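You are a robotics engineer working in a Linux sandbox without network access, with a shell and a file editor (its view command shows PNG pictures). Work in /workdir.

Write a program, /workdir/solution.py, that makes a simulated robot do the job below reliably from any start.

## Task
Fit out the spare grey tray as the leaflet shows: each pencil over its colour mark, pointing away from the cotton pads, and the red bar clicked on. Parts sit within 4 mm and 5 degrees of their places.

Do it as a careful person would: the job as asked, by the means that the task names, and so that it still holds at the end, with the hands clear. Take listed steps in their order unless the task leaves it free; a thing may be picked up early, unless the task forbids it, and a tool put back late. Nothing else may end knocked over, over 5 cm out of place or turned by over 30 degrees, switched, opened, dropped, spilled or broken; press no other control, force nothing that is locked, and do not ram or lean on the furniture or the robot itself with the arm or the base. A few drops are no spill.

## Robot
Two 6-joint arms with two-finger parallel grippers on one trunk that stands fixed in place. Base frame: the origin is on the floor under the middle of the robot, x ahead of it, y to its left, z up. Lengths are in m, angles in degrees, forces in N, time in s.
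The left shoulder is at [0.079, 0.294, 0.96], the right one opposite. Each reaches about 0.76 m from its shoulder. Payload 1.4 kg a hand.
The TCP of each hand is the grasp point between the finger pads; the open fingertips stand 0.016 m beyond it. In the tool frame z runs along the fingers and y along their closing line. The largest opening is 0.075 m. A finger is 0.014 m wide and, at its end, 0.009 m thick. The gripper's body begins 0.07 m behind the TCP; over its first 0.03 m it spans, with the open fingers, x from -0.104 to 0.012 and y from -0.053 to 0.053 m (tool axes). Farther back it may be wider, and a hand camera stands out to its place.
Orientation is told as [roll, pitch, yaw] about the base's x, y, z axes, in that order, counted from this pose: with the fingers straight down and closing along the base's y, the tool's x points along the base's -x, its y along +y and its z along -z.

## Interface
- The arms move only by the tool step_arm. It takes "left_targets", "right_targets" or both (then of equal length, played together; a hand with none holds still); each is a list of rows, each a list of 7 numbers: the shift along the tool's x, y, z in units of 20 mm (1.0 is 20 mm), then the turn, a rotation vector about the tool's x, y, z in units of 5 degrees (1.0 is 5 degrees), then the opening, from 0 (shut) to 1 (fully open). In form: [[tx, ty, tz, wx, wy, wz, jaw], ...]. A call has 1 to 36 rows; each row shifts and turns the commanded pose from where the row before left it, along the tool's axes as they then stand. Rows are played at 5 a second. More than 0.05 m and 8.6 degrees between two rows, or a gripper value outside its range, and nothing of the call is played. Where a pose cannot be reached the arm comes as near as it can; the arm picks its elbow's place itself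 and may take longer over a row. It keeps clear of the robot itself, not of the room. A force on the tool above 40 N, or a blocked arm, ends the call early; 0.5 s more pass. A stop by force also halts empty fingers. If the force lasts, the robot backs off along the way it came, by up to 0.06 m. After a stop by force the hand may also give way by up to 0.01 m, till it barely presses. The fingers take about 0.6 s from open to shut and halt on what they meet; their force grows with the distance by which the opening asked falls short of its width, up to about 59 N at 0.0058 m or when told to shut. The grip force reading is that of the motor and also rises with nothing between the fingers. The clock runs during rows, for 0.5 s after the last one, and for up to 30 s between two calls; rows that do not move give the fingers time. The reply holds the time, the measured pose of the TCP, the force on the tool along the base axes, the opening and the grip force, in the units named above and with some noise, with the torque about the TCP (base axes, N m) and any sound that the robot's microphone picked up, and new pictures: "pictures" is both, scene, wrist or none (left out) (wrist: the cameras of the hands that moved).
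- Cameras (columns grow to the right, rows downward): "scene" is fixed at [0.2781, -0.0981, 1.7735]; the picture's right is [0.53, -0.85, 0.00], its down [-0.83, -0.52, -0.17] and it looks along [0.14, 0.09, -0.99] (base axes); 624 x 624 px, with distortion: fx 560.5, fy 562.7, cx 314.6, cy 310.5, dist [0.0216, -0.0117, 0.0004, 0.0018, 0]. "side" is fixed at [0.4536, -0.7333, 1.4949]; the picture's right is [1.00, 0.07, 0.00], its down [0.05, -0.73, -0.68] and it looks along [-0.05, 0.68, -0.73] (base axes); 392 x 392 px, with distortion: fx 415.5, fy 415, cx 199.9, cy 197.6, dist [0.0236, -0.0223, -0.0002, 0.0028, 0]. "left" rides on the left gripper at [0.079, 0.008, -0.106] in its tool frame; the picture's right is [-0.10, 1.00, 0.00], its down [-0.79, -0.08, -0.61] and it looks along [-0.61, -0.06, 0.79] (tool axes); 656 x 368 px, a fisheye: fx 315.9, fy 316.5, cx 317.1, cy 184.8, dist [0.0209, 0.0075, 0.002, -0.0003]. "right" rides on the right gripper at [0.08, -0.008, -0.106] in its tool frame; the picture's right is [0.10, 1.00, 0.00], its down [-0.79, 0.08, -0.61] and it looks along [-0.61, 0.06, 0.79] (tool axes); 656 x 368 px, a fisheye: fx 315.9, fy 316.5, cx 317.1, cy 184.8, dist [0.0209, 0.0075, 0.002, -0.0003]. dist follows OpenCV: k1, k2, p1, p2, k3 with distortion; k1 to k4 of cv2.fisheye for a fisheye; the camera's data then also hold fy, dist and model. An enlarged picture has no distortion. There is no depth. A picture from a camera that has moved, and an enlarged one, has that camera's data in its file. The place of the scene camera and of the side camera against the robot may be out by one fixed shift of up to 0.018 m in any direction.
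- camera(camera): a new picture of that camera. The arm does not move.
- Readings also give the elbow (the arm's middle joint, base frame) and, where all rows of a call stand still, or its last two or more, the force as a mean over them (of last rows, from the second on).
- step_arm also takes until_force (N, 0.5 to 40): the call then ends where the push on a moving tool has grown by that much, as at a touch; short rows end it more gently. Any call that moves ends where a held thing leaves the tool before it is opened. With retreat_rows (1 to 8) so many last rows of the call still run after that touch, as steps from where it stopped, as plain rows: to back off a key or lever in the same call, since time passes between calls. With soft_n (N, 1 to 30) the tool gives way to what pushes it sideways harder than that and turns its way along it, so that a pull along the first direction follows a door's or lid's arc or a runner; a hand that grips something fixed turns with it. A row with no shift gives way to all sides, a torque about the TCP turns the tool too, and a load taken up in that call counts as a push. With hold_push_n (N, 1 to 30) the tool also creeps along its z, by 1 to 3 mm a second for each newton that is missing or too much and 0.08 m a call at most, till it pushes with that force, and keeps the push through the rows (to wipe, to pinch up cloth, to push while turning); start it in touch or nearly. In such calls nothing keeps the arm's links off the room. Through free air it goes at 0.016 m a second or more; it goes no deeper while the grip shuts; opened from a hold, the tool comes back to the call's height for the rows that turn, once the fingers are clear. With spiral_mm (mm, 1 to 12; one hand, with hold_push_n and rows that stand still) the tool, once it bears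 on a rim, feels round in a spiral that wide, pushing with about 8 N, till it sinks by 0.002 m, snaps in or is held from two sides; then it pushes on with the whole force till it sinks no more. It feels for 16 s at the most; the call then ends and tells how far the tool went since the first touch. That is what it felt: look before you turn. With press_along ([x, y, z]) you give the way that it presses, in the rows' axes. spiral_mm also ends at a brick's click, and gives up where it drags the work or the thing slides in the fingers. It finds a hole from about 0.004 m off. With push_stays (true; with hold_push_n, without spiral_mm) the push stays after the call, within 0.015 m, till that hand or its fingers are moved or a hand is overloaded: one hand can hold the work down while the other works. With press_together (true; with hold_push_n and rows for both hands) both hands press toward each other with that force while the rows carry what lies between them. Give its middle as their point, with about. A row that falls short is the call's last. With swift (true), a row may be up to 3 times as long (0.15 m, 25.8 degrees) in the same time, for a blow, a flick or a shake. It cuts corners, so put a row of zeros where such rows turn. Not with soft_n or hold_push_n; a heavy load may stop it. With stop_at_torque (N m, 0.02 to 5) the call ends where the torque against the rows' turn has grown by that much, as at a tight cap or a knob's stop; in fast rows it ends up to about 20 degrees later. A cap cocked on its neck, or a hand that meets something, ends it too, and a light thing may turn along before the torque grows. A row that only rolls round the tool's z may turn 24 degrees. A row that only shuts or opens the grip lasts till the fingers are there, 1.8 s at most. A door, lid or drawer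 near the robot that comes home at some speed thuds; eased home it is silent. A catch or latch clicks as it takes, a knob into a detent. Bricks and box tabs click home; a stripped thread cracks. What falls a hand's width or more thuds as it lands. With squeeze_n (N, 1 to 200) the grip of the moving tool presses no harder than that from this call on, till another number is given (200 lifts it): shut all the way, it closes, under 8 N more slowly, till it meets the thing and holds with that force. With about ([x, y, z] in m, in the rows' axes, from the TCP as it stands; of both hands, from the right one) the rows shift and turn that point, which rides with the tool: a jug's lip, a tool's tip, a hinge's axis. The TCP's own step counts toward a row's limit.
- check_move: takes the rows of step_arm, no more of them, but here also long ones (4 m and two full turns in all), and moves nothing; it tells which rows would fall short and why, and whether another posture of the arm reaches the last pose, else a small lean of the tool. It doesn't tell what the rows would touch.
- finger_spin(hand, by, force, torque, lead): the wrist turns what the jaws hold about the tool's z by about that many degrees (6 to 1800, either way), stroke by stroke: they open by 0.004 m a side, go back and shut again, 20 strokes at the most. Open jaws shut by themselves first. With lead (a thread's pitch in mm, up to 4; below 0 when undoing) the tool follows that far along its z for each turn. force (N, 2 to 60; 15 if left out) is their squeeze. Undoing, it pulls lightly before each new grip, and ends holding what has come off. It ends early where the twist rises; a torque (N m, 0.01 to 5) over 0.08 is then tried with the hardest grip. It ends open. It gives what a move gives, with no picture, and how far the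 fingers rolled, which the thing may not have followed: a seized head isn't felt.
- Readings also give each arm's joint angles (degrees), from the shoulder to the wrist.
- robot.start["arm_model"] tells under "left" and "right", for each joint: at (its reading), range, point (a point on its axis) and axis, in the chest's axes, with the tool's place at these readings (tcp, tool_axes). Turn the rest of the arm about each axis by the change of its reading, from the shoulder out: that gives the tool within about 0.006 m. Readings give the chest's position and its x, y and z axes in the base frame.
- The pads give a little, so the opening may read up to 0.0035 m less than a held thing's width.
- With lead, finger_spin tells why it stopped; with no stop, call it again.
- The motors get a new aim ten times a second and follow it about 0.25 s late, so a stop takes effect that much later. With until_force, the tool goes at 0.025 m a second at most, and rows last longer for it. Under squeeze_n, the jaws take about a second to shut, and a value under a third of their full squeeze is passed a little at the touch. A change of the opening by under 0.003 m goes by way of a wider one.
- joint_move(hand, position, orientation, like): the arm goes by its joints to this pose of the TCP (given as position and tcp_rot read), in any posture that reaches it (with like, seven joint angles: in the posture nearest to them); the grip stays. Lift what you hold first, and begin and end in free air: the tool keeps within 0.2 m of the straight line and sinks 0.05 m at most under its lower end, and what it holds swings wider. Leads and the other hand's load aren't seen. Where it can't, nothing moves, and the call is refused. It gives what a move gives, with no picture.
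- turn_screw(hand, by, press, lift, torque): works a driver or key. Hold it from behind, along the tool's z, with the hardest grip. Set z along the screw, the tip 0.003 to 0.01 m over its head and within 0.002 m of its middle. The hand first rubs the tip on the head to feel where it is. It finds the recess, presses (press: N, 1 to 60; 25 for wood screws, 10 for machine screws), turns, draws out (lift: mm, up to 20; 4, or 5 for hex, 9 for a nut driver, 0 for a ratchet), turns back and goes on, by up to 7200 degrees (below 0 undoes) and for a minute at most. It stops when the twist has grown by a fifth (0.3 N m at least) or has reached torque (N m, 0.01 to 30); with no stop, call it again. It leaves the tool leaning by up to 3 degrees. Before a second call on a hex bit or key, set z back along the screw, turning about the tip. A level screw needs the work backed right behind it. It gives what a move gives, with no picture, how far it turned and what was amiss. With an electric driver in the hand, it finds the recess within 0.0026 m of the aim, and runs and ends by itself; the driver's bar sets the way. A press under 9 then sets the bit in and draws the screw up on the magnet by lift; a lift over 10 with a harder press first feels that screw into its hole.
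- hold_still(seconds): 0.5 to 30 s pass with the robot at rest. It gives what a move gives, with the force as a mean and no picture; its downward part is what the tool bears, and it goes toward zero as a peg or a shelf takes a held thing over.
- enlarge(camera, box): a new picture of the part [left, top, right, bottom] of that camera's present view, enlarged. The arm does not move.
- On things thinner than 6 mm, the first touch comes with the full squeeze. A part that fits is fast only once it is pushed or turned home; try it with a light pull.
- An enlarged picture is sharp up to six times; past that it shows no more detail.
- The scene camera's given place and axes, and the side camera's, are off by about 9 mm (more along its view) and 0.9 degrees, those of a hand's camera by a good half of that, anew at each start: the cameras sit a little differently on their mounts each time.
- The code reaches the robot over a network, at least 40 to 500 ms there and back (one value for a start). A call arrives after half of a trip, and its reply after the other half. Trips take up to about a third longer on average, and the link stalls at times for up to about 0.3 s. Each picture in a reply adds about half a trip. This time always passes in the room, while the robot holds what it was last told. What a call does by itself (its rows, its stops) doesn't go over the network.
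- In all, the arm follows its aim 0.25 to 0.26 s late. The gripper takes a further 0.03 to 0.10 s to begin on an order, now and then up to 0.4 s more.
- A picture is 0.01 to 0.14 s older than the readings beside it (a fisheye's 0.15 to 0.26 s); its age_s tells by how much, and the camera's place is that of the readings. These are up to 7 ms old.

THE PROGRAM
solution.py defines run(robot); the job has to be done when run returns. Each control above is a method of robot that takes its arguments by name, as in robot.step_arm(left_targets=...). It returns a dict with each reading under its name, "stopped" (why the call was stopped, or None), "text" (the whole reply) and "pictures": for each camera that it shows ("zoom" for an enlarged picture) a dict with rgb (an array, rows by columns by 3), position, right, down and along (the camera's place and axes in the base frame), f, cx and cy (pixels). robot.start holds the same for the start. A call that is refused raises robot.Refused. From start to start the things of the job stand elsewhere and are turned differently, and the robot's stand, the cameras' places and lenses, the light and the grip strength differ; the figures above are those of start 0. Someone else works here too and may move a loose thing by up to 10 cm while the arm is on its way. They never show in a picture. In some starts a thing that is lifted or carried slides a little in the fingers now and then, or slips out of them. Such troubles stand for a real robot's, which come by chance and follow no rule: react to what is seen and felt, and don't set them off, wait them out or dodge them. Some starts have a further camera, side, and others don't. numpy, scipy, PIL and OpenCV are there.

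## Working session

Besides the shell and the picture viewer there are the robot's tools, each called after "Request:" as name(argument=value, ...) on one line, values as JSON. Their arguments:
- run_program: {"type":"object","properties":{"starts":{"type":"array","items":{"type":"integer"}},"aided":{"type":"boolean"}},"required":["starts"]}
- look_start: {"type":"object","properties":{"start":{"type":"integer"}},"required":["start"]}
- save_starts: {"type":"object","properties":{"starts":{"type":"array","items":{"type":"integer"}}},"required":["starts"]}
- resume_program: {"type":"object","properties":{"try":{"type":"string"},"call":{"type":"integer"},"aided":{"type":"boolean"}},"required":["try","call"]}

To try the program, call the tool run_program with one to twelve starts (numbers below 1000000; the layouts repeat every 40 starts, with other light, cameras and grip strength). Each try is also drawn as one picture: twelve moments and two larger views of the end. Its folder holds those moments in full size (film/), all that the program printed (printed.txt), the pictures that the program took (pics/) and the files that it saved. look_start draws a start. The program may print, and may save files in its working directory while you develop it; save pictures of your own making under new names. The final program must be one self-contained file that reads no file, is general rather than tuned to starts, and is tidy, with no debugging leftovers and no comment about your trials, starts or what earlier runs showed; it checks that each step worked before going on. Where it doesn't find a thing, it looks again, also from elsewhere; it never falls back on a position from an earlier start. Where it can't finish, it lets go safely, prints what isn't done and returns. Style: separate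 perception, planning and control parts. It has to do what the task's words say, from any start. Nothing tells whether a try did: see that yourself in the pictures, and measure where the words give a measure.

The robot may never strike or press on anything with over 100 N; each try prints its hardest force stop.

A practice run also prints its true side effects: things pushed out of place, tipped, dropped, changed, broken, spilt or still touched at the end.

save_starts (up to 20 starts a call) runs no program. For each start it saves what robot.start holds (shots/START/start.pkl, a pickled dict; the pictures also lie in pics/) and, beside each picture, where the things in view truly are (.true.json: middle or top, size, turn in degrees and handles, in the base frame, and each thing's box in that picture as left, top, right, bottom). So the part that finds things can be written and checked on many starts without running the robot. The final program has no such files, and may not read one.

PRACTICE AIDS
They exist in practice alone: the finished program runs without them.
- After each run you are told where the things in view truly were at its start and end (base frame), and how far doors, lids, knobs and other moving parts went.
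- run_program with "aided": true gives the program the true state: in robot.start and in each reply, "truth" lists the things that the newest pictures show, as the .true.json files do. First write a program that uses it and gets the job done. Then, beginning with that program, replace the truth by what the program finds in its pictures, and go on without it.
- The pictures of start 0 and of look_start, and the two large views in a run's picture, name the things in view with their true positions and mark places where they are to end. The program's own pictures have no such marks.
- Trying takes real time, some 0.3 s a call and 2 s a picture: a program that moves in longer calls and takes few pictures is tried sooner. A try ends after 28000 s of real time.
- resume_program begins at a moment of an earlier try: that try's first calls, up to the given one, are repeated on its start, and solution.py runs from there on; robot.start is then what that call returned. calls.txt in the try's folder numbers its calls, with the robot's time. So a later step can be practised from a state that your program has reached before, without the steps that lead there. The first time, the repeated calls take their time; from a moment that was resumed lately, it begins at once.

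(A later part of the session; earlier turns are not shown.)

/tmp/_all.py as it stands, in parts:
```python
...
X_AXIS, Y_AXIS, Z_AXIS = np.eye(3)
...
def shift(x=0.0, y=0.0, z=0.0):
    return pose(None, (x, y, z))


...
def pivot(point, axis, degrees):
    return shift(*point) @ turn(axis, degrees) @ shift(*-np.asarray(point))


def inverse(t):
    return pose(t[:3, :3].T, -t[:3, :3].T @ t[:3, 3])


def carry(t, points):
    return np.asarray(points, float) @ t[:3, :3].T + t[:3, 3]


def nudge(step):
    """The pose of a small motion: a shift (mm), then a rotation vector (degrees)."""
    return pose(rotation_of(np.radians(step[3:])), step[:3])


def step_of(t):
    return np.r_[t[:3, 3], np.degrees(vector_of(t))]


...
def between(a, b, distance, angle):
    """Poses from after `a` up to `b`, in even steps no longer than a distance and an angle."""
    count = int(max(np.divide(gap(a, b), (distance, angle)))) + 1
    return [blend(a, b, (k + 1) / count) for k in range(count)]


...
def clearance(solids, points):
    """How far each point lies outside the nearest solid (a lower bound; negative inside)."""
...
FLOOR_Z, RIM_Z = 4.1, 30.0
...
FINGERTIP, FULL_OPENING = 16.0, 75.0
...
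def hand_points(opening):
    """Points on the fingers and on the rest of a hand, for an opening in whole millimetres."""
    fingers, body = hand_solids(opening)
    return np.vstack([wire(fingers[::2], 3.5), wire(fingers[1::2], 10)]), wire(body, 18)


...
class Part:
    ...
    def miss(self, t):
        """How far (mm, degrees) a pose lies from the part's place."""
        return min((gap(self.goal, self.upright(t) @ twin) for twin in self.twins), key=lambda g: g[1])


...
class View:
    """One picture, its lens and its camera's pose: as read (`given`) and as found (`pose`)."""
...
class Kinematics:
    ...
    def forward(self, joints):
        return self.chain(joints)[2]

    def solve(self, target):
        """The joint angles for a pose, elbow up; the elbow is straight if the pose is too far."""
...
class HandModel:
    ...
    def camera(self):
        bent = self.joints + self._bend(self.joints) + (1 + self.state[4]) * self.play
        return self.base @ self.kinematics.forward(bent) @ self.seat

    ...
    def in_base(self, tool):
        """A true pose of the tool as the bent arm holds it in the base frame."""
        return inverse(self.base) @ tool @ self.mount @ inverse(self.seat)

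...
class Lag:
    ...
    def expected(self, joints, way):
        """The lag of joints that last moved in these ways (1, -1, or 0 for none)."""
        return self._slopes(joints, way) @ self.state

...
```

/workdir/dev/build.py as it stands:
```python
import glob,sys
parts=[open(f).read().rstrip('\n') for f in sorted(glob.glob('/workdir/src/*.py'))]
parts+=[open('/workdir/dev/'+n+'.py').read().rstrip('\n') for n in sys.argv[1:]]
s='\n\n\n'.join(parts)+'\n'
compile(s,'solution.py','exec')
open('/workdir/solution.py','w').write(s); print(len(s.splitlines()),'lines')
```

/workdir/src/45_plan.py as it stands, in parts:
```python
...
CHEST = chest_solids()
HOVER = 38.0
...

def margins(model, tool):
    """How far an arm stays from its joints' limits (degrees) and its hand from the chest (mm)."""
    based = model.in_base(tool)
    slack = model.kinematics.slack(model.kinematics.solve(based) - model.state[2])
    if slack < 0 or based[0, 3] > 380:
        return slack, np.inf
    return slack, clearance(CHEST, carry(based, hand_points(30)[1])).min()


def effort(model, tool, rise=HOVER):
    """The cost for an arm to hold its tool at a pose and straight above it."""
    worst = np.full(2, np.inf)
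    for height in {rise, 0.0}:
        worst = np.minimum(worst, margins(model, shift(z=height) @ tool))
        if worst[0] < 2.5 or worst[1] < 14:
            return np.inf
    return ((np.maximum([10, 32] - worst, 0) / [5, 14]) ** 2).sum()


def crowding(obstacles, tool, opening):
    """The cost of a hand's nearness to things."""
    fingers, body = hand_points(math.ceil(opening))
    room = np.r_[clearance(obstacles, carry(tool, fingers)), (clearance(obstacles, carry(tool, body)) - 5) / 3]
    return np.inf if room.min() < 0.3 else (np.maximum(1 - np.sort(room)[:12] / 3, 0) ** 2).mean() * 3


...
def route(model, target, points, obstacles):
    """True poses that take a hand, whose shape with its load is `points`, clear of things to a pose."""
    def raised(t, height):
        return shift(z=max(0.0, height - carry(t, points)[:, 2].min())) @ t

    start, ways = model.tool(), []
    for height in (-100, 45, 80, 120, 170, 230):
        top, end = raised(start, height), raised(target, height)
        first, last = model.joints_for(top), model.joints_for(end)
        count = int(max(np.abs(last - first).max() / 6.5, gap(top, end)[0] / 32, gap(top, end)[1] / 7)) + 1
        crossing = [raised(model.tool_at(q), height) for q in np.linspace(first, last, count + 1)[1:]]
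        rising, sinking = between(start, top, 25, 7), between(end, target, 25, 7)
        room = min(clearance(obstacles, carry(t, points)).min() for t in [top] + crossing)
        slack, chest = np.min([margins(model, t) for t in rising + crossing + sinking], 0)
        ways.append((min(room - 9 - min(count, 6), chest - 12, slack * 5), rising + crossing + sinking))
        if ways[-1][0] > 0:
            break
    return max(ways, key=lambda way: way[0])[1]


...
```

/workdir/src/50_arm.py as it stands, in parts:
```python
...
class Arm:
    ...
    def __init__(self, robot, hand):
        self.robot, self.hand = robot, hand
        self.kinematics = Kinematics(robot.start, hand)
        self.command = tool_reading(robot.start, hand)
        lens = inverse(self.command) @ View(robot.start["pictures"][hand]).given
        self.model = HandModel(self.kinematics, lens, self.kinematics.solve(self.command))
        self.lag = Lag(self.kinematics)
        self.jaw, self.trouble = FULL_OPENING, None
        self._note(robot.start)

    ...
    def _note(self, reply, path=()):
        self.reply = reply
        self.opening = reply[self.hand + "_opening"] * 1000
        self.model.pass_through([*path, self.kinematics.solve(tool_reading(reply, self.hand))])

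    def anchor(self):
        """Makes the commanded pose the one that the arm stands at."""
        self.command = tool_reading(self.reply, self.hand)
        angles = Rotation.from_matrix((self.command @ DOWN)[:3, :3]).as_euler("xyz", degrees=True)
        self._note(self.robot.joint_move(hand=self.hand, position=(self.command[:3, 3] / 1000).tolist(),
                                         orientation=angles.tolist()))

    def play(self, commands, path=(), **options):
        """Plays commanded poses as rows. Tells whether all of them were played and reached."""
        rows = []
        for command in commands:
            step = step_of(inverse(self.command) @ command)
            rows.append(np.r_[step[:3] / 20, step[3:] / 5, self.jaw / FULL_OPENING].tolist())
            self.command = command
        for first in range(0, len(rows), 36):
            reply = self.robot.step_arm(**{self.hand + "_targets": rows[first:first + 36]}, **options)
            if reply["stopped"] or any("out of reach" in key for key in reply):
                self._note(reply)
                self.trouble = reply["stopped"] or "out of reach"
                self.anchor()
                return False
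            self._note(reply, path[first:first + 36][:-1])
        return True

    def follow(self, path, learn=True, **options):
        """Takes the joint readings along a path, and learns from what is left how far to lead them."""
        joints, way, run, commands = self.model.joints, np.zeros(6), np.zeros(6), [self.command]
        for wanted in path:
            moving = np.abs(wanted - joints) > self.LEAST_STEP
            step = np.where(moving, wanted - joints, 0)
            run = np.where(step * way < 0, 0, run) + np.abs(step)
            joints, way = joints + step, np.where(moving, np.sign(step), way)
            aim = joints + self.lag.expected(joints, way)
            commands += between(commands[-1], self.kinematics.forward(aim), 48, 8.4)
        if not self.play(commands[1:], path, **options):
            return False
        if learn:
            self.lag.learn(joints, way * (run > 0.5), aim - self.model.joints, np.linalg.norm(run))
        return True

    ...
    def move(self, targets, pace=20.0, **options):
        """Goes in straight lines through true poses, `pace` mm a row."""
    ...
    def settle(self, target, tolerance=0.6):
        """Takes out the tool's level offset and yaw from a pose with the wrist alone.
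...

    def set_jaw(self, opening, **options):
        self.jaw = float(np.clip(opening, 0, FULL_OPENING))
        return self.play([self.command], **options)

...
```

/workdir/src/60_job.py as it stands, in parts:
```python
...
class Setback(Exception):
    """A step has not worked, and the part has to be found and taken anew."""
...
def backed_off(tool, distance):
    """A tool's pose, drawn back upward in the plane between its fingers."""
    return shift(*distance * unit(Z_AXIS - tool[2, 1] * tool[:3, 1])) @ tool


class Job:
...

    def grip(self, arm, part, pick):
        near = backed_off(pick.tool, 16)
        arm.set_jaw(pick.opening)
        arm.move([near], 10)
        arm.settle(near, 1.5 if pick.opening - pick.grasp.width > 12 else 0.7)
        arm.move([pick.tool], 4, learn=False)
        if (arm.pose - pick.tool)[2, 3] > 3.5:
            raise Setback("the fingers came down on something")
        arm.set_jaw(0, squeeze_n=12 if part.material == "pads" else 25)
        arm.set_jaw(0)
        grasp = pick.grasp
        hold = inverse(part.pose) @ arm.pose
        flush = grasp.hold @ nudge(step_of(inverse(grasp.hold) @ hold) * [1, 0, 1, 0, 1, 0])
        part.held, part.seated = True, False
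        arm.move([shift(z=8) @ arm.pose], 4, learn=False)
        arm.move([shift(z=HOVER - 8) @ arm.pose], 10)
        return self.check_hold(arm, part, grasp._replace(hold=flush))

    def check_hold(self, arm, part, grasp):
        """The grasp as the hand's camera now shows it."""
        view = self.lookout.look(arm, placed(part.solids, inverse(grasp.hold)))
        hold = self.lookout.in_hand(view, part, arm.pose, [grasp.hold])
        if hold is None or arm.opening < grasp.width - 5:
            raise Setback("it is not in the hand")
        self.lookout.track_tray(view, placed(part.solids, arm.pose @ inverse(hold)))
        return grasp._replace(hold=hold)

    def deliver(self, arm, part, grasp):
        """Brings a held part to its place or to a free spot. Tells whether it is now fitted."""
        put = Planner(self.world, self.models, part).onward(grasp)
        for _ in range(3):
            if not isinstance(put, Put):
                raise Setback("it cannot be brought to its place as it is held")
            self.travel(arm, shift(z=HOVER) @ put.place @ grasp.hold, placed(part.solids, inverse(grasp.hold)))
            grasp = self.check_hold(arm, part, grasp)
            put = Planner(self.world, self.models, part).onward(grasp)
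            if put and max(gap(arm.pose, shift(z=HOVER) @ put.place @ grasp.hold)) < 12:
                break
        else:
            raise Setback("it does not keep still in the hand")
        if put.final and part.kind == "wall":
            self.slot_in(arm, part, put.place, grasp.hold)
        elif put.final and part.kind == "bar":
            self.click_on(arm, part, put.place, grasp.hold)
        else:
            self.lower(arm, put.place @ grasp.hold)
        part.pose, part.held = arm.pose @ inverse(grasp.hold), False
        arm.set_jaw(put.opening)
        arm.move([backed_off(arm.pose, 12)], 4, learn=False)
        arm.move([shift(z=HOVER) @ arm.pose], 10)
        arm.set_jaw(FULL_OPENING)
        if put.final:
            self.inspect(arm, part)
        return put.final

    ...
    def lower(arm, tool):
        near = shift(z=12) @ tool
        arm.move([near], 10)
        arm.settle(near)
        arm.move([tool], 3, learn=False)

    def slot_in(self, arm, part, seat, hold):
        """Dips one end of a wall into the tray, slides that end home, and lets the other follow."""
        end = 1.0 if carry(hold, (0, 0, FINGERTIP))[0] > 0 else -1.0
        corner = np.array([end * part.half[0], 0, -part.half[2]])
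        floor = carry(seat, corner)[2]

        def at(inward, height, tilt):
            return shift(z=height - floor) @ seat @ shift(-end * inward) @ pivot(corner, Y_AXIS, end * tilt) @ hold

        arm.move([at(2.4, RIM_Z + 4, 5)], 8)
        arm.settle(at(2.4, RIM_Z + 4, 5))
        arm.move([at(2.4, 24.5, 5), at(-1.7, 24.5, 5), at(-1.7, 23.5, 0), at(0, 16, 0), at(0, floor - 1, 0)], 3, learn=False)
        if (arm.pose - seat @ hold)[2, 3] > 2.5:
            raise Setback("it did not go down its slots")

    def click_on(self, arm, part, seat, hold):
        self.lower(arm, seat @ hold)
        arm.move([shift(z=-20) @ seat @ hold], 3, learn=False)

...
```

```bash
cd /workdir && cat src/33_find.py
```

```text
def chroma(tones):
    """The hue and saturation of log colours as a point in a plane; grey lies at its origin."""
    r, g, b = np.moveaxis(np.exp(tones - TONES["table"]), -1, 0)
    return np.stack([(r - g) * 2.1, (r + g - 2 * b) * 1.2], -1) / (r + g + b)[..., None]


def likeness(tones, expected, shading=0.0):
    """How well log colours match (0 to 1) a colour that may be up to `shading` darker."""
    wanted = chroma(expected)
    error, vivid = chroma(tones) - wanted, np.linalg.norm(wanted, axis=-1)
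    radial = (error * unit(wanted)).sum(-1)
    aside = (error ** 2).sum(-1) - radial ** 2
    light = np.log(np.exp(tones).sum(-1) / np.exp(expected).sum(-1))
    light = light - np.clip(light, -shading, 0)
    return np.exp(-0.5 * (aside / (0.05 + 0.08 * vivid) ** 2 + (radial / (0.06 + 0.25 * vivid)) ** 2
                          + (light / (0.14 + 0.3 * vivid)) ** 2))


class Evidence:
    """Weighs the colours that a view shows around a spot for and against a body lying there."""

    def __init__(self, view, scenery, solids, body_pose):
        self.eye = view.pose[:3, 3]
        corners = np.vstack([s.corners for s in solids])
        half = np.abs(corners).max(0)
        half[1:] = half[1:].max()
        grid = np.array(list(itertools.product(np.linspace(-1, 1, 9), (-1, 1), (-1, 1))))
        outline = view.project(carry(body_pose, grid * (half + [25, 12, 12])))
        region = np.zeros(view.size[::-1], np.uint8)
        cv2.fillConvexPoly(region, cv2.convexHull(np.int32(outline.clip(-3000, 3000))), 1)
        stride = int(math.sqrt(region.sum() / 5000)) + 1
        pixels = np.argwhere(region[::stride, ::stride])[:, ::-1] * float(stride)
        pixels = pixels[view.shows(pixels)]
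        self.rays = view.rays(pixels)
        self.tones = view.tone[np.int32(pixels[:, 1]), np.int32(pixels[:, 0])]
        expected, self.ranges, known = self._render(scenery)
        ground = known & ~np.isfinite(cast(placed(solids, body_pose), self.eye, self.rays)[1])
        if ground.sum() > 20:
            self.tones = self.tones - np.median((self.tones - expected)[ground], 0)
        self.without = np.where(known, likeness(self.tones, expected, 0.25), 0.4)

    def _render(self, solids):
        index, ranges, normals = cast(solids, self.eye, self.rays)
        names = np.array([s.material for s in solids] + [UNKNOWN])[index]
        known = names != UNKNOWN
        expected = np.zeros((len(names), 3))
        if known.any():
            expected[known] = tone_of(names[known], normals[known])
        return expected, ranges, known

    def gain(self, solids, body_pose):
        """How much better the colours are explained with the body: in all, and per pixel of it."""
        expected, ranges, known = self._render(placed(solids, body_pose))
        shown = known & (ranges < self.ranges + 1)
        gains = (likeness(self.tones, expected + 0.1, 0.3) - self.without)[shown]
        return gains.sum(), gains.sum() / (len(gains) + 5)


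class Sighting:
    """A part's pose fitted in a view, with how well the picture bears it out."""

    def __init__(self, view, part, guess, covariance, scenery, evidence):
        values, vectors = np.linalg.eigh(covariance)
        reach = min(22.0, 3 + 6 * view.focal[0] / np.linalg.norm((guess - view.pose)[:3, 3]))
        self.fit = Fit([view], part.solids, guess, vectors * np.sqrt(values.clip(1e-6)), scenery, reach)
        self.pose, self.share, self.count = self.fit.pose, self.fit.share, self.fit.count
        self.gain, self.mean_gain = evidence.gain(part.solids, self.pose)
        self.merit = max(self.gain, 0.1) * self.share ** 2 * (1 + 0.15 * guess[2, 2])
        self.likely = self.count > 12 and self.share > (0.45 if self.mean_gain > 0.12 else 0.62)


def sight(view, part, guesses, scenery):
    """The best sighting of a part out of some guesses, each a pose and its covariance."""
    evidence = Evidence(view, scenery, part.solids, guesses[0][0])
    return max((Sighting(view, part, *guess, scenery, evidence) for guess in guesses), key=lambda s: s.merit)


class Survey:
    """The work area as some views from one place show it, searched for parts by their colours."""

    CELL, HEIGHT = 1.5, 6.0

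    def __init__(self, views, world, blinds=()):
        self.views, self.world, self.blinds = views, world, list(blinds)
        self.xs, self.ys = np.arange(*WORK_X, self.CELL), np.arange(*WORK_Y, self.CELL)
        self.tones = np.zeros((len(self.ys), len(self.xs), 3), np.float32)
        self.shown = np.zeros(self.tones.shape[:2], bool)
        for view in sorted(views, key=lambda v: v.focal[0]):
            tones, shown = overhead(view, np.eye(4), self.xs, self.ys, self.HEIGHT, silhouette(view, self.blinds))
            self.tones[shown] = tones[shown]
            self.shown |= shown
        solids = world.solids()
        index = self._paint(solids)
        names = np.array([s.material for s in solids] + [UNKNOWN])[index]
        error = self.tones - np.array([TONES.get(s.material, TONES["wall"]) for s in solids])[index]
        ground = self.shown & np.isin(names, ("wood", "table", "floor"))
        if ground.any():
            cast_off = np.median(error[ground], 0)
            light = (error - cast_off).mean(2)
            ground &= np.abs(error - cast_off - light[..., None]).max(2) < 0.08
            field = np.zeros_like(light)
            for limit in (0.5, 0.2):
                weight = np.float32(ground & (np.abs(light - field) < limit))
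                field = cv2.blur(weight * light, (75, 75)) / (cv2.blur(weight, (75, 75)) + 0.02)
            self.tones -= np.float32(cast_off + field[..., None])

    def _paint(self, solids):
        """Which solid covers each cell, as seen from the camera (-1: none)."""
        eye = self.views[0].pose[:3, 3]
        index = np.full(self.shown.shape, -1, np.int32)
        for i in np.argsort([s.corners[:, 2].max() for s in solids]):
            offsets = solids[i].corners - eye
            flat = eye[:2] + offsets[:, :2] * (self.HEIGHT - eye[2]) / np.minimum(offsets[:, 2:], -5)
            cells = np.int32((flat - [self.xs[0], self.ys[0]]) / self.CELL * 4).clip(-30000, 30000)
            cv2.fillConvexPoly(index, cv2.convexHull(cells), int(i), shift=2)
        return index

    def lines(self, part, count):
        """Level poses along which the part's colour shows, likeliest first."""
        solids = self.world.solids(part)
        index = self._paint(solids)
        expected = np.array([TONES.get(s.material, TONES["wall"]) for s in solids] + [np.zeros(3)])[index]
        plain = np.array([s.material in ("wood", "table", "floor") for s in solids] + [False])[index]
        behind = np.where(plain, likeness(self.tones, expected, 0.1), likeness(self.tones, expected, 0.6))
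        pale = part.material in ("pads", "divider")
        own = likeness(self.tones, TONES[part.material] + 0.05, 0.1 if pale else 0.55)
        colour = np.float32(self.shown * own ** 2 / (own + behind + 0.02))
        length, narrow, wide = 2 * part.half[0], 2 * part.half[1:].min(), 2 * part.half[1:].max()
        inner = (length * 0.95, wide * 0.9 if pale or part.kind == "block" else narrow)
        sizes = [tuple(int(v / self.CELL / 2) * 2 + 1 for v in size)
                 for size in (inner, (length + 12, wide + 14), (length + 24, wide + 26))]
        hollow = np.prod(sizes[1]) / np.prod(sizes[2])
        side = int(np.hypot(*colour.shape))
        peaks = []
        for yaw in np.arange(0, 180, 2.0 if length > 100 else 5.0):
            warp = cv2.getRotationMatrix2D((colour.shape[1] / 2, colour.shape[0] / 2), yaw, 1)
            warp[:, 2] += (side - np.array(colour.shape[::-1])) / 2
            turned = cv2.warpAffine(colour, warp, (side, side))
            body, near, far = (cv2.blur(turned, size) for size in sizes)
            score = body - (far - hollow * near) / (1 - hollow)
            for _ in range(2):
                _, best, _, spot = cv2.minMaxLoc(score)
                cv2.circle(score, spot, int(20 / self.CELL), -1, -1)
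                cell = cv2.invertAffineTransform(warp) @ [*spot, 1]
                peaks.append((best, cell * self.CELL + [self.xs[0], self.ys[0]], yaw))
        chosen = []
        for score, spot, yaw in sorted(peaks, key=lambda p: -p[0]):
            offsets = [np.abs((spot - c[:2, 3]) @ c[:2, :2]) for c in chosen]
            if score > 0.15 and all(x > length / 2 or y > wide / 2 + 8 for x, y in offsets):
                chosen.append(shift(*spot, self.HEIGHT) @ turn(Z_AXIS, yaw))
        return chosen[:count]

    def best_view(self, t):
        def merit(view):
            pixel = view.project(t[:3, 3])
            return min(np.r_[pixel, view.size - pixel].min(), 110) * math.sqrt(view.focal[0])
        return max(self.views, key=merit)

    def examine(self, part, guesses):
        """The best fit of a part out of some level poses that it may lie in."""
        return sight(self.best_view(guesses[0]), part, [self.world.lying(part, level) for level in guesses],
                     self.world.solids(part) + self.blinds)

    def along(self, part, line):
        """Level poses in which a part would show its colour along a line."""
        eye = self.views[0].pose[:3, 3]
        guesses = []
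        for lie in part.lies():
            level = line @ lie
            height = self.world.resting(part, level)[2, 3]
            level[:3, 3] = eye + (line[:3, 3] - eye) * (height - eye[2]) / (self.HEIGHT - eye[2])
            guesses.append(level @ shift(9.0 if part.kind == "pencil" else 0.0))
        return guesses

    def in_store(self, part):
        """The part's pose if it lies in the rack or stands in its holder."""
        if part.kind == "pencil":
            rows = np.abs(self.ys - RACK_Y) < 70
            own = likeness(self.tones[rows], TONES[part.material] + 0.05, 0.55) * self.shown[rows]
            eye = self.views[0].pose[:3, 3]
            seen_at = eye[0] + (RACK_X - eye[0]) * (self.HEIGHT - eye[2]) / (RACK_Z - eye[2])
            x = RACK_X[np.interp(seen_at, self.xs, ndimage.uniform_filter1d(own.mean(0), 3)).argmax()]
            sighting = self.examine(part, [shift(x, RACK_Y) @ turn(Z_AXIS, a) for a in (-90, 90)])
            return sighting if sighting.share > 0.7 and sighting.mean_gain > 0.25 else None
        if part.material == "divider":
            sighting = self.examine(part, [shift(*DIVIDER_STAND)])
            return sighting if sighting.likely else None
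        return None

    def find(self, part):
        """The part's likeliest pose; None if nothing looks enough like it."""
        sightings = []
        for line in self.lines(part, 3):
            sighting = self.examine(part, self.along(part, line))
            if sighting.share > 0.45 and sighting.mean_gain > 0.17:
                sightings.append(sighting)
                if sighting.share > 0.75 and sighting.mean_gain > 0.25:
                    break
        return max(sightings, key=lambda s: s.share * s.mean_gain, default=None)
```

View /workdir/start0/pics/000_scene.png

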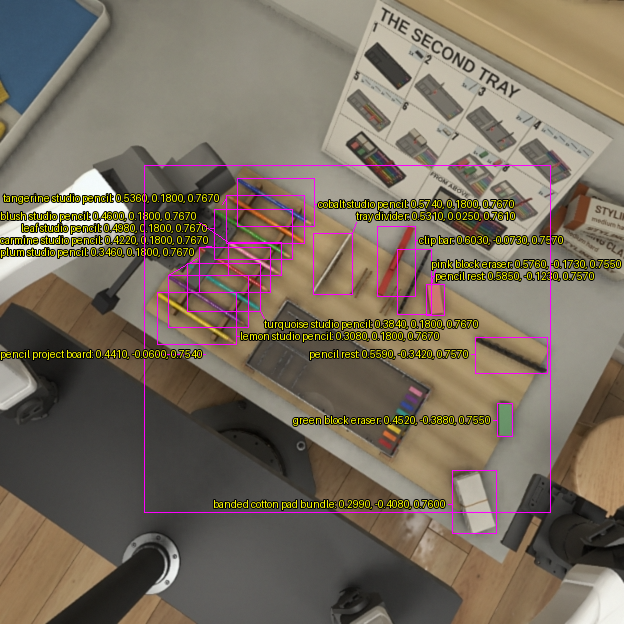

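```bash
cd /workdir && python - <<'EOF'
import re
p='src/50_arm.py'; s=open(p).read()
old=s[s.index('    def play(self'):s.index('    def follow(')]
new='''    def _row(self, command):
        step, self.command = step_of(inverse(self.command) @ command), command
        return np.r_[step[:3] / 20, step[3:] / 5, self.jaw / FULL_OPENING].tolist()

    def _play(self, rows, path=(), **options):
        """Plays rows that lead along a path of joint readings. Tells whether all were played and reached."""
        self.heard = ""
        for first in range(0, len(rows), 36):
            reply = self.robot.step_arm(**{self.hand + "_targets": rows[first:first + 36]}, **options)
            self.heard += "".join(str(value) for key, value in reply.items() if "sound" in key)
            if reply["stopped"] or any("out of reach" in key for key in reply):
                self._note(reply)
                self.trouble = reply["stopped"] or "out of reach"
                self.anchor()
                return False
            self._note(reply, path[first:first + 36][:-1])
        return True

'''
s=s.replace(old,new)
s=s.replace("if not self.play(commands[1:], path, **options):","if not self._play([self._row(command) for command in commands[1:]], path, **options):")
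old=s[s.index('    def set_jaw('):]
new='''    def _ease(self):
        """Rows after which the joints rest within their friction, pressing on nothing."""
        joints = self.model.joints
        eased = self.kinematics.forward(joints + self.lag.expected(joints, np.zeros(6)))
        return [self._row(command) for command in between(self.command, eased, 48, 8.4)]

    def set_jaw(self, opening, **options):
        rows = self._ease()
        self.jaw = float(np.clip(opening, 0, FULL_OPENING))
        return self._play(rows + [self._row(self.command)], **options)

    def picture(self):
        """A picture from the hand at rest, with the camera's pose as the readings give it."""
        self._play(self._ease(), pictures="wrist")
        view = View(self.reply["pictures"][self.hand])
        view.pose = self.model.camera()
        return view
'''
s=s.replace(old,new).replace("self.jaw, self.trouble = FULL_OPENING, None","self.jaw, self.trouble, self.heard = FULL_OPENING, None, \"\"")
open(p,'w').write(s)

p='src/45_plan.py'; s=open(p).read()
old=s[s.index('def margins('):s.index('def crowding(')]
new='''def margins(model, tool):
    """How far an arm stays from its joints' limits, its hand from the chest, and its elbow from straight."""
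    based = model.in_base(tool)
    joints = model.kinematics.solve(based) - model.state[2]
    slack = model.kinematics.slack(joints)
    near_chest = slack >= 0 and based[0, 3] < 380
    return slack, clearance(CHEST, carry(based, hand_points(30)[1])).min() if near_chest else np.inf, joints[2]


def effort(model, tool, rise=HOVER):
    """The cost for an arm to hold its tool at a pose and straight above it."""
    worst = np.full(3, np.inf)
    for height in {rise, 0.0}:
        worst = np.minimum(worst, margins(model, shift(z=height) @ tool))
        if worst[0] < 2.5 or worst[1] < 14:
            return np.inf
    return ((np.maximum([10, 32, 58] - worst, 0) / [5, 14, 16]) ** 2).sum()


'''
s=s.replace(old,new).replace("slack, chest = np.min(","slack, chest, _ = np.min(")
open(p,'w').write(s)

p='src/60_job.py'; s=open(p).read()
old=s[s.index('    def grip('):s.index('    def check_hold(')]
new='''    def grip(self, arm, part, pick):
        near = backed_off(pick.tool, 16)
        arm.set_jaw(pick.opening)
        arm.move([near], 10)
        arm.settle(near, 1.5 if pick.opening - pick.grasp.width > 12 else 0.7)
        arm.move([pick.tool], 4, learn=False)
        if (arm.pose - pick.tool)[2, 3] > 3.5:
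            raise Setback("the fingers came down on something")
        arm.set_jaw(0, squeeze_n=12 if part.material == "pads" else 25)
        grasp = pick.grasp
        hold = inverse(part.pose) @ arm.pose
        flush = grasp.hold @ nudge(step_of(inverse(grasp.hold) @ hold) * [1, 0, 1, 0, 1, 0])
        part.held, part.seated = True, False
        arm.move([shift(z=8) @ arm.pose], 4, learn=False)
        arm.move([shift(z=HOVER - 8) @ arm.pose], 10)
        return self.check_hold(arm, part, grasp._replace(hold=flush))

'''
s=s.replace(old,new)
old=s[s.index('        if put.final and part.kind == "wall":'):s.index('        part.pose, part.held = arm.pose')]
new='''        if put.final and part.kind == "wall":
            grasp = self.slot_in(arm, part, put.place, grasp)
        elif put.final and part.kind == "bar":
            self.click_on(arm, part, put.place, grasp.hold)
        else:
            self.lower(arm, put.place @ grasp.hold)
'''
s=s.replace(old,new)
old=s[s.index('    def slot_in('):s.index('    def click_on(')]
new='''    def slot_in(self, arm, part, place, grasp):
        """Dips one end of a wall into the tray, slides that end home, and lets the other follow."""
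        twin = inverse(part.goal) @ place
        end = 1.0 if carry(grasp.hold, (0, 0, FINGERTIP))[0] > 0 else -1.0
        corner = np.array([end * part.half[0], 0, -part.half[2]])
        inward = 1.8 if part.material == "divider" else 3.5

        def at(inward, height, tilt):
            tilted = shift(-end * inward, 0, height - FLOOR_Z) @ pivot(corner, Y_AXIS, end * tilt)
            return part.goal @ twin @ tilted @ grasp.hold

        for _ in range(3):
            arm.move([at(inward, RIM_Z + 6, 5)], 8)
            grasp = self.check_hold(arm, part, grasp)
            arm.settle(at(inward, RIM_Z + 6, 5))
            arm.move([at(inward, 24, 5), at(-1.7, 24, 5), at(-1.7, 23, 0), at(0, 16, 0)], 3, learn=False)
            if (arm.pose - at(0, 16, 0))[2, 3] < 3.5:
                arm.move([at(0, FLOOR_Z - 1.5, 0)], 3, learn=False)
            grasp = self.check_hold(arm, part, grasp)
            if np.all(np.array(part.miss(arm.pose @ inverse(grasp.hold))) < self.PLACE_TOLERANCE):
                return grasp
            arm.move([shift(z=RIM_Z + 8 - carry(arm.pose @ inverse(grasp.hold), part.points)[:, 2].min()) @ arm.pose], 5)
        raise Setback("it does not go down its slots")

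'''
s=s.replace(old,new).replace("for _ in range(2):\n            try:","for _ in range(3):\n            try:")
open(p,'w').write(s)
EOF
python dev/build.py dbg; cat runs/014_start0/out.txt | tail -30 | cut -c1-200
```

```text
2065 lines
[48 125s r132]  look l 0.82 907  [-1.09 -0.45  0.39 -0.02 -0.04 -0.2 ] open 1.7
[48 125s r132]   in_hand divider share 0.98 n 40 gain 0.60 d [-0.33 -0.18  0.1   0.07 -0.43 -0.17] 
[49 127s r134]    move [-0.77  1.23 -2.77  0.25  0.38  0.3 ] F [1.9, -2.9, -0.6]
[51 130s r136]    settle True 2 [-0.14  0.42 -1.11  0.18  0.41  0.08]
[52 134s r139]    move [ 0.88 -0.3  -0.05 -0.06 -0.08 -0.13] F [-0.2, -0.6, 0.9]
[53 136s r141]    jaw 10.0 -> 9.9 0.1
[54 137s r141]    move [ 0.01 -0.32 -1.58  0.    0.    0.  ] F [0.6, 0.4, -1.4]
[55 138s r142]    move [ 1.36 -1.52 -1.03 -0.05 -0.05 -0.01] F [1.5, -1.6, -1.1]
[56 139s r143]    jaw 75.0 -> 74.8 0.2
[57 140s r145]  look l 0.83 876  [ 0.92  0.91  0.12  0.11 -0.12  0.04] open 74.8
[57 140s r146]   in_place divider share 0.96 n 44 gain 0.58 d [ 0.    0.5  -0.04 -0.06 -0.04 -0.12] 
[57 140s r146] ===== first pencil rest
[57 140s r147]   plan ('1.9', 'r tip[-15.5   0.   -0. ] z[ 0.34  0.   -0.94] w6.0', 'open 22', 'roll 0')
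[62 159s r160]  look r 0.74 323  [-2.04 -2.31 -2.6  -0.19  0.03  0.01] open 75.3
[62 159s r168]   track first pencil rest share 0.96 n 81 gain 0.09 d [ 0.51  0.18  0.28  0.28 -0.18 -0.01] FAILED
[62 159s r168] PRINT first pencil rest: it is not where it was
[63 167s r172]    jaw 81.3 -> 75.3 0.1
[64 168s r173]    move [-1.96 -0.48 -4.7  -0.18  0.52  0.01] F [-2.3, -0.9, -1.6]
[65 169s r173]    jaw 75.0 -> 75.3 0.0
[73 176s r188] survey scene [ 343.63 -106.09  737.15   -0.45    0.69   -0.05]
[73 176s r192]   located first pencil rest [228.5 -27.9   8.7  -0.7   0.1   5.5] False
[73 176s r193]   plan ('2.0', 'r tip[ 0.   0.  -1.8] z[ 0.47  0.   -0.88] w6.0', 'open 22', 'roll 0')
[76 193s r203]  look r 0.70 287  [-0.78 -0.56  0.14 -0.13  0.06  0.  ] open 75.3
[76 193s r210]   track first pencil rest share 0.96 n 66 gain 0.01 d [ 0.17  0.24  0.27  0.73 -0.22  0.1 ] FAILED
[76 193s r210] PRINT first pencil rest: it is not where it was
[77 200s r213]    jaw 81.3 -> 75.3 0.0
[78 201s r215]    move [-2.43 -0.75 -5.18 -0.3   0.89 -0.03] F [0.8, 0.5, -0.3]
[79 202s r215]    jaw 75.0 -> 75.3 0.1
[79 202s r215] PRINT Not done: the first pencil rest would not go in
[79 202s r215] END
```

Request:
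run_program(starts=[0,1,3,4])

```text
start 0: the program ran to its end; ended at 304 s after 116 calls; force stops 0; side effects: none; picture: runs/018_start0/film.png
truly, at the start (base frame, m): tray divider middle [0.531, 0.025, 0.761], turned -90.0 degrees; pencil rest middle [0.559, -0.342, 0.757], turned -174.0 degrees; pencil rest middle [0.585, -0.123, 0.757], turned -85.0 degrees; carmine studio pencil middle [0.422, 0.18, 0.767], turned -90.0 degrees; tangerine studio pencil middle [0.536, 0.18, 0.767], turned 90.0 degrees; lemon studio pencil middle [0.308, 0.18, 0.767], turned -90.0 degrees; leaf studio pencil middle [0.498, 0.18, 0.767], turned -90.0 degrees; turquoise studio pencil middle [0.384, 0.18, 0.767], turned 90.0 degrees; cobalt studio pencil middle [0.574, 0.18, 0.767], turned -90.0 degrees; plum studio pencil middle [0.346, 0.18, 0.767], turned -90.0 degrees; blush studio pencil middle [0.46, 0.18, 0.767], turned -90.0 degrees; banded cotton pad bundle middle [0.299, -0.408, 0.76], turned 48.0 degrees; pink block eraser middle [0.576, -0.173, 0.755], turned -52.0 degrees; green block eraser middle [0.452, -0.388, 0.755], turned -61.0 degrees; clip bar middle [0.603, -0.073, 0.757], turned 96.0 degrees; pencil project board middle [0.441, -0.06, 0.754], turned -90.0 degrees
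truly, at the end (base frame, m): tray divider middle [0.353, -0.042, 0.77], turned 147.0 degrees; pencil rest middle [0.559, -0.342, 0.757], turned -174.0 degrees; pencil rest middle [0.585, -0.123, 0.757], turned -85.0 degrees; carmine studio pencil middle [0.422, 0.18, 0.767], turned -90.0 degrees; tangerine studio pencil middle [0.536, 0.18, 0.767], turned 90.0 degrees; lemon studio pencil middle [0.308, 0.18, 0.767], turned -90.0 degrees; leaf studio pencil middle [0.498, 0.18, 0.767], turned -90.0 degrees; turquoise studio pencil middle [0.384, 0.18, 0.767], turned 90.0 degrees; cobalt studio pencil middle [0.574, 0.18, 0.767], turned -90.0 degrees; plum studio pencil middle [0.346, 0.18, 0.767], turned -90.0 degrees; blush studio pencil middle [0.46, 0.18, 0.767], turned -90.0 degrees; banded cotton pad bundle middle [0.299, -0.408, 0.759], turned 48.0 degrees; pink block eraser middle [0.576, -0.173, 0.755], turned -52.0 degrees; green block eraser middle [0.452, -0.388, 0.755], turned -61.0 degrees; clip bar middle [0.603, -0.073, 0.757], turned 96.0 degrees; spare grey tray middle [0.356, -0.095, 0.763], turned -90.0 degrees

start 1: the program ran to its end; ended at 188 s after 85 calls; force stops 0; side effects: none; picture: runs/018_start1/film.png
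truly, at the start (base frame, m): tray divider middle [0.581, 0.075, 0.761], turned -90.0 degrees; pencil rest middle [0.582, 0.042, 0.757], turned 99.0 degrees; pencil rest middle [0.605, -0.027, 0.757], turned 76.0 degrees; carmine studio pencil middle [0.472, 0.23, 0.767], turned -90.0 degrees; tangerine studio pencil middle [0.586, 0.23, 0.767], turned 90.0 degrees; lemon studio pencil middle [0.358, 0.23, 0.767], turned -90.0 degrees; leaf studio pencil middle [0.548, 0.23, 0.767], turned -90.0 degrees; turquoise studio pencil middle [0.434, 0.23, 0.767], turned 90.0 degrees; cobalt studio pencil middle [0.624, 0.23, 0.767], turned -90.0 degrees; plum studio pencil middle [0.396, 0.23, 0.767], turned -90.0 degrees; blush studio pencil middle [0.51, 0.23, 0.767], turned -90.0 degrees; banded cotton pad bundle middle [0.393, -0.393, 0.752], turned 160.0 degrees; pink block eraser middle [0.482, -0.319, 0.755], turned -71.0 degrees; green block eraser middle [0.496, -0.394, 0.747], turned 8.0 degrees; clip bar middle [0.657, -0.197, 0.757], turned 45.0 degrees; pencil project board middle [0.491, -0.01, 0.754], turned -90.0 degrees
truly, at the end (base frame, m): tray divider middle [0.396, -0.006, 0.779], turned -90.0 degrees; pencil rest middle [0.582, 0.042, 0.757], turned 99.0 degrees; pencil rest middle [0.605, -0.027, 0.757], turned 76.0 degrees; carmine studio pencil middle [0.472, 0.23, 0.767], turned -90.0 degrees; tangerine studio pencil middle [0.586, 0.23, 0.767], turned 90.0 degrees; lemon studio pencil middle [0.358, 0.23, 0.767], turned -90.0 degrees; leaf studio pencil middle [0.548, 0.23, 0.767], turned -90.0 degrees; turquoise studio pencil middle [0.434, 0.23, 0.767], turned 90.0 degrees; cobalt studio pencil middle [0.624, 0.23, 0.767], turned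 -90.0 degrees; plum studio pencil middle [0.396, 0.23, 0.767], turned -90.0 degrees; blush studio pencil middle [0.51, 0.23, 0.767], turned -90.0 degrees; banded cotton pad bundle middle [0.393, -0.393, 0.752], turned 160.0 degrees; pink block eraser middle [0.482, -0.319, 0.755], turned -71.0 degrees; green block eraser middle [0.496, -0.394, 0.747], turned 8.0 degrees; clip bar middle [0.657, -0.197, 0.757], turned 45.0 degrees

start 3: the program ran to its end; ended at 310 s after 131 calls; force stops 0; side effects: none; picture: runs/018_start3/film.png
truly, at the start (base frame, m): tray divider middle [0.481, 0.175, 0.761], turned -90.0 degrees; pencil rest middle [0.582, 0.109, 0.755], turned -117.0 degrees; pencil rest middle [0.481, 0.045, 0.757], turned -90.0 degrees; carmine studio pencil middle [0.372, 0.33, 0.767], turned -90.0 degrees; tangerine studio pencil middle [0.486, 0.33, 0.767], turned 90.0 degrees; lemon studio pencil middle [0.258, 0.33, 0.767], turned -90.0 degrees; leaf studio pencil middle [0.448, 0.33, 0.767], turned -90.0 degrees; turquoise studio pencil middle [0.334, 0.33, 0.767], turned 90.0 degrees; cobalt studio pencil middle [0.524, 0.33, 0.767], turned -90.0 degrees; plum studio pencil middle [0.296, 0.33, 0.767], turned -90.0 degrees; blush studio pencil middle [0.41, 0.33, 0.767], turned -90.0 degrees; banded cotton pad bundle middle [0.476, -0.129, 0.76], turned -127.0 degrees; pink block eraser middle [0.317, -0.268, 0.752], turned 50.0 degrees; green block eraser middle [0.44, -0.304, 0.747], turned 20.0 degrees; clip bar middle [0.557, -0.02, 0.757], turned -99.0 degrees; spare grey tray middle [0.306, 0.055, 0.763], turned -90.0 degrees
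truly, at the end (base frame, m): tray divider middle [0.306, 0.093, 0.765], turned -90.0 degrees; pencil rest middle [0.582, 0.109, 0.755], turned -117.0 degrees; pencil rest middle [0.305, 0.05, 0.761], turned -90.0 degrees; carmine studio pencil middle [0.372, 0.33, 0.767], turned -90.0 degrees; tangerine studio pencil middle [0.486, 0.33, 0.767], turned 90.0 degrees; lemon studio pencil middle [0.258, 0.33, 0.767], turned -90.0 degrees; leaf studio pencil middle [0.448, 0.33, 0.767], turned -90.0 degrees; turquoise studio pencil middle [0.334, 0.33, 0.767], turned 90.0 degrees; cobalt studio pencil middle [0.524, 0.33, 0.767], turned -90.0 degrees; plum studio pencil middle [0.296, 0.33, 0.767], turned -90.0 degrees; blush studio pencil middle [0.41, 0.33, 0.767], turned -90.0 degrees; banded cotton pad bundle middle [0.476, -0.129, 0.76], turned -127.0 degrees; pink block eraser middle [0.317, -0.268, 0.752], turned 50.0 degrees; green block eraser middle [0.44, -0.304, 0.747], turned 20.0 degrees; clip bar middle [0.557, -0.02, 0.757], turned -99.0 degrees; pencil tray leaflet middle [0.765, 0.128, 0.873], turned -90.0 degrees

start 4: the program ran to its end; ended at 1156 s after 459 calls; force stops 0; side effects: none; picture: runs/018_start4/film.png
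truly, at the start (base frame, m): tray divider middle [0.481, 0.175, 0.761], turned -90.0 degrees; pencil rest middle [0.459, -0.106, 0.757], turned 105.0 degrees; pencil rest middle [0.601, 0.167, 0.749], turned -169.0 degrees; carmine studio pencil middle [0.372, 0.33, 0.767], turned -90.0 degrees; tangerine studio pencil middle [0.486, 0.33, 0.767], turned 90.0 degrees; lemon studio pencil middle [0.258, 0.33, 0.767], turned -90.0 degrees; leaf studio pencil middle [0.448, 0.33, 0.767], turned -90.0 degrees; turquoise studio pencil middle [0.334, 0.33, 0.767], turned 90.0 degrees; cobalt studio pencil middle [0.524, 0.33, 0.767], turned -90.0 degrees; plum studio pencil middle [0.296, 0.33, 0.767], turned -90.0 degrees; blush studio pencil middle [0.41, 0.33, 0.767], turned -90.0 degrees; banded cotton pad bundle middle [0.353, -0.261, 0.758], turned -7.0 degrees; pink block eraser middle [0.55, 0.1, 0.755], turned -172.0 degrees; green block eraser middle [0.462, -0.239, 0.755], turned 40.0 degrees; clip bar middle [0.569, -0.042, 0.756], turned 9.0 degrees; pencil project board middle [0.391, 0.09, 0.754], turned -90.0 degrees
truly, at the end (base frame, m): tray divider middle [0.307, 0.096, 0.765], turned -90.0 degrees; pencil rest middle [0.306, 0.051, 0.761], turned 90.0 degrees; pencil rest middle [0.307, -0.049, 0.761], turned 90.0 degrees; carmine studio pencil middle [0.252, 0.0, 0.768], turned -90.0 degrees; tangerine studio pencil middle [0.268, -0.001, 0.768], turned -90.0 degrees; lemon studio pencil middle [0.283, 0.0, 0.768], turned -90.0 degrees; leaf studio pencil middle [0.299, 0.001, 0.768], turned -90.0 degrees; turquoise studio pencil middle [0.314, 0.001, 0.768], turned -90.0 degrees; cobalt studio pencil middle [0.33, 0.0, 0.768], turned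 -90.0 degrees; plum studio pencil middle [0.345, 0.002, 0.768], turned -90.0 degrees; blush studio pencil middle [0.361, -0.002, 0.768], turned -90.0 degrees; banded cotton pad bundle middle [0.334, 0.155, 0.764], turned 90.0 degrees; pink block eraser middle [0.272, 0.175, 0.759], turned 90.0 degrees; green block eraser middle [0.272, 0.131, 0.759], turned 89.0 degrees; clip bar middle [0.306, 0.002, 0.783], turned 90.0 degrees
```

```bash
cd /workdir; sed -n '/=====/,$p' runs/018_start0/out.txt | cut -c1-150 | head -60
```

```text
[32 88s r128] ===== divider
[32 88s r129]   plan ('1.2', 'l tip[-15.5   0.    2.4] z[ 0.34  0.   -0.94] w3.0', 'open 19', 'roll -0')
[37 106s r142]  look l 0.81 505  [-2.76  0.83 -2.71  0.12  0.53  0.08] open 74.9
[37 106s r142]   track divider share 0.70 n 50 gain 0.28 d [-0.56  0.35 -0.13 -0.07 -0.04 -0.01] 
[37 106s r143]   plan ('1.2', 'l tip[-15.5   0.    2.4] z[ 0.34  0.   -0.94] w3.0', 'open 19', 'roll 0')
[38 109s r145]    jaw 19.0 -> 18.9 0.0
[39 110s r147]    move [-1.99  0.22  1.11  0.01  0.14  0.  ] F [-0.9, 1.3, 1.3]
[40 112s r148]    settle True 1 [-0.84  0.51  1.03  0.15 -0.18  0.09]
[41 113s r149]    move [-0.98  0.38  0.48 -0.07  0.06 -0.  ] F [0.5, -0.3, -0.2]
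[42 115s r150]    jaw 0.0 -> 1.8 33.9
[43 116s r152]    move [-1.43  0.59 -1.49  0.12  0.37 -0.01] F [0.7, -0.6, 0.0]
[44 117s r153]    move [-1.56  0.85 -2.38  0.09  0.19  0.08] F [0.7, 0.1, -1.0]
[45 118s r156]  look l 0.82 508  [-0.32 -0.38 -0.56 -0.01  0.11 -0.05] open 1.8
[45 118s r156]   in_hand divider share 0.86 n 25 gain 0.23 d [ 3.57 -0.   -1.3   0.16 -0.45  0.54] 
[47 123s r162]  look l 0.77 833  [ 1.32 -1.17  0.91 -0.3  -0.36 -0.05] open 1.8
[47 123s r163]   in_hand divider share 0.97 n 37 gain 0.63 d [-0.32 -0.08 -0.1   0.04  0.2  -0.07] 
[48 125s r164]    move [-0.85  1.23  0.58  0.25  0.22  0.03] F [1.3, -1.7, 0.4]
[49 126s r167]  look l 0.79 788  [-0.55  1.    0.4   0.15 -0.07 -0.06] open 1.8
[49 126s r168]   in_hand divider share 1.00 n 37 gain 0.60 d [ 2.33 -0.07 -1.61  0.12 -0.38  0.24] 
[50 128s r170]    settle True 1 [ 0.08 -0.22 -2.29 -0.29  0.08  0.08]
[51 131s r173]    move [-1.82  0.96  7.52 -0.22  0.04 -0.04] F [-0.8, 1.2, 5.2]
[52 132s r177]  look l 0.81 843  [-0.54 -0.35  0.59 -0.08 -0.   -0.18] open 1.8
[52 132s r177]   in_hand divider share 0.97 n 34 gain 0.54 d [-2.63 -0.1   1.57  0.01  0.51 -0.48] 
[53 134s r180]    move [-1.45  1.59 -2.04  0.41  0.32 -0.04] F [0.3, -1.0, -1.1]
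[54 136s r181]    move [-0.28  1.51  0.55  0.12  0.32  0.23] F [1.3, -1.8, -0.8]
[55 136s r184]  look l 0.80 789  [ 0.38  0.48 -0.63  0.06 -0.03  0.05] open 1.8
[55 136s r184]   in_hand divider share 1.00 n 37 gain 0.59 d [ 2.26 -0.05 -1.73  0.12 -0.15  0.26] 
[56 139s r186]    settle True 1 [ 0.11  0.44 -4.42 -0.39  0.84  0.08]
[57 142s r189]    move [-2.15  1.36  7.7  -0.36  0.12 -0.44] F [-2.6, 1.9, 2.9]
[58 143s r192]  look l 0.81 844  [-0.21  0.16  0.22  0.02  0.   -0.05] open 1.8
[58 143s r192]   in_hand divider share 0.97 n 35 gain 0.55 d [-2.43 -0.03  1.67 -0.06  0.37 -0.37] 
[59 145s r194]    move [-0.57  0.41  0.56 -0.1  -0.08  0.01] F [-0.1, 0.0, -1.7]
[60 146s r195]    move [-0.66  1.5   1.28  0.28  0.34  0.03] F [0.0, 0.7, -0.4]
[61 147s r199]  look l 0.79 790  [ 0.19 -0.54  0.38 -0.1  -0.09 -0.04] open 1.8
[61 147s r199]   in_hand divider share 1.00 n 36 gain 0.59 d [ 2.16 -0.04 -1.83  0.13 -0.07  0.25] 
[62 149s r201]    settle True 1 [-0.24 -0.24 -0.5  -0.15  0.8   0.02]
[63 153s r204]    move [-2.15  1.22  8.32 -0.35 -0.04 -0.29] F [-1.3, 1.7, 5.0]
[64 153s r207]  look l 0.82 855  [-0.19  0.02  0.06  0.03  0.01 -0.12] open 1.8
[64 153s r207]   in_hand divider share 1.00 n 29 gain 0.56 d [-0.09 -0.06  0.02  0.03  0.06 -0.09] 
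[65 155s r209]    move [-1.33  1.3   0.24  0.22  0.17 -0.02] F [0.5, -0.8, -1.1]
[65 155s r209] PRINT divider: it does not go down its slots
[66 156s r211]    jaw 7.8 -> 7.2 0.1
[67 157s r211]    move [ 0.04 -0.03  0.01 -0.    0.   -0.01] F [1.7, -0.5, -0.8]
[68 159s r212]    jaw 75.0 -> 74.6 0.0
[76 167s r229] survey scene [ 343.63 -106.09  737.17   -0.44    0.7    -0.05]
[76 167s r234]   located divider [  -4.    31.2   18.8  -13.3 -121.1 -121.8] False
[76 167s r245]   plan ('12.1', 'l tip[15.5 -9.8  0. ] z[-0.17 -0.98  0.  ] w26.0', 'open 42', 'roll -0')
[79 192s r260]  look l 0.89 919  [-0.28 -0.18 -0.17  0.06 -0.15 -0.15] open 74.6
[79 192s r263]   track divider share 0.88 n 69 gain 0.95 d [ 0.84 -0.39  0.22  0.37 -0.02 -0.56] 
[79 192s r274]   plan ('13.2', 'l tip[31.   9.8 -0. ] z[-0.17  0.98 -0.  ] w26.0', 'open 42', 'roll 0')
[81 205s r284]  look l 0.90 838  [ 0.15  0.6  -0.26  0.08  0.02  0.03] open 74.6
[81 205s r286]   track divider share 0.90 n 65 gain 0.95 d [ 0.24 -0.18  0.02 -0.25 -0.02  0.03] 
[81 205s r296]   plan ('13.2', 'l tip[15.5 -9.8  0. ] z[-0.17 -0.98  0.  ] w26.0', 'open 42', 'roll 0')
[83 217s r305]  look l 0.87 882  [ 0.12 -1.23  1.23 -0.22 -0.18 -0.11] open 74.6
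[83 217s r306]   track divider share 0.87 n 67 gain 0.92 d [ 1.04 -0.06  0.23  0.16  0.03 -0.48] 
[83 217s r317]   plan ('12.2', 'l tip[15.5 -9.8  0. ] z[-0.17 -0.98  0.  ] w26.0', 'open 42', 'roll -0')
[84 230s r322]    jaw 42.0 -> 41.7 0.1
[85 231s r324]    move [-1.28  1.3  -1.13 -0.05 -0.24  0.1 ] F [-0.5, 0.4, 1.4]
[86 232s r325]    settle True 1 [-1.04  1.04 -2.69 -0.19 -0.29  0.11]
[87 234s r326]    move [ 0.49 -0.49  0.88 -0.32 -0.33 -0.12] F [0.3, 0.5, 0.8]
```

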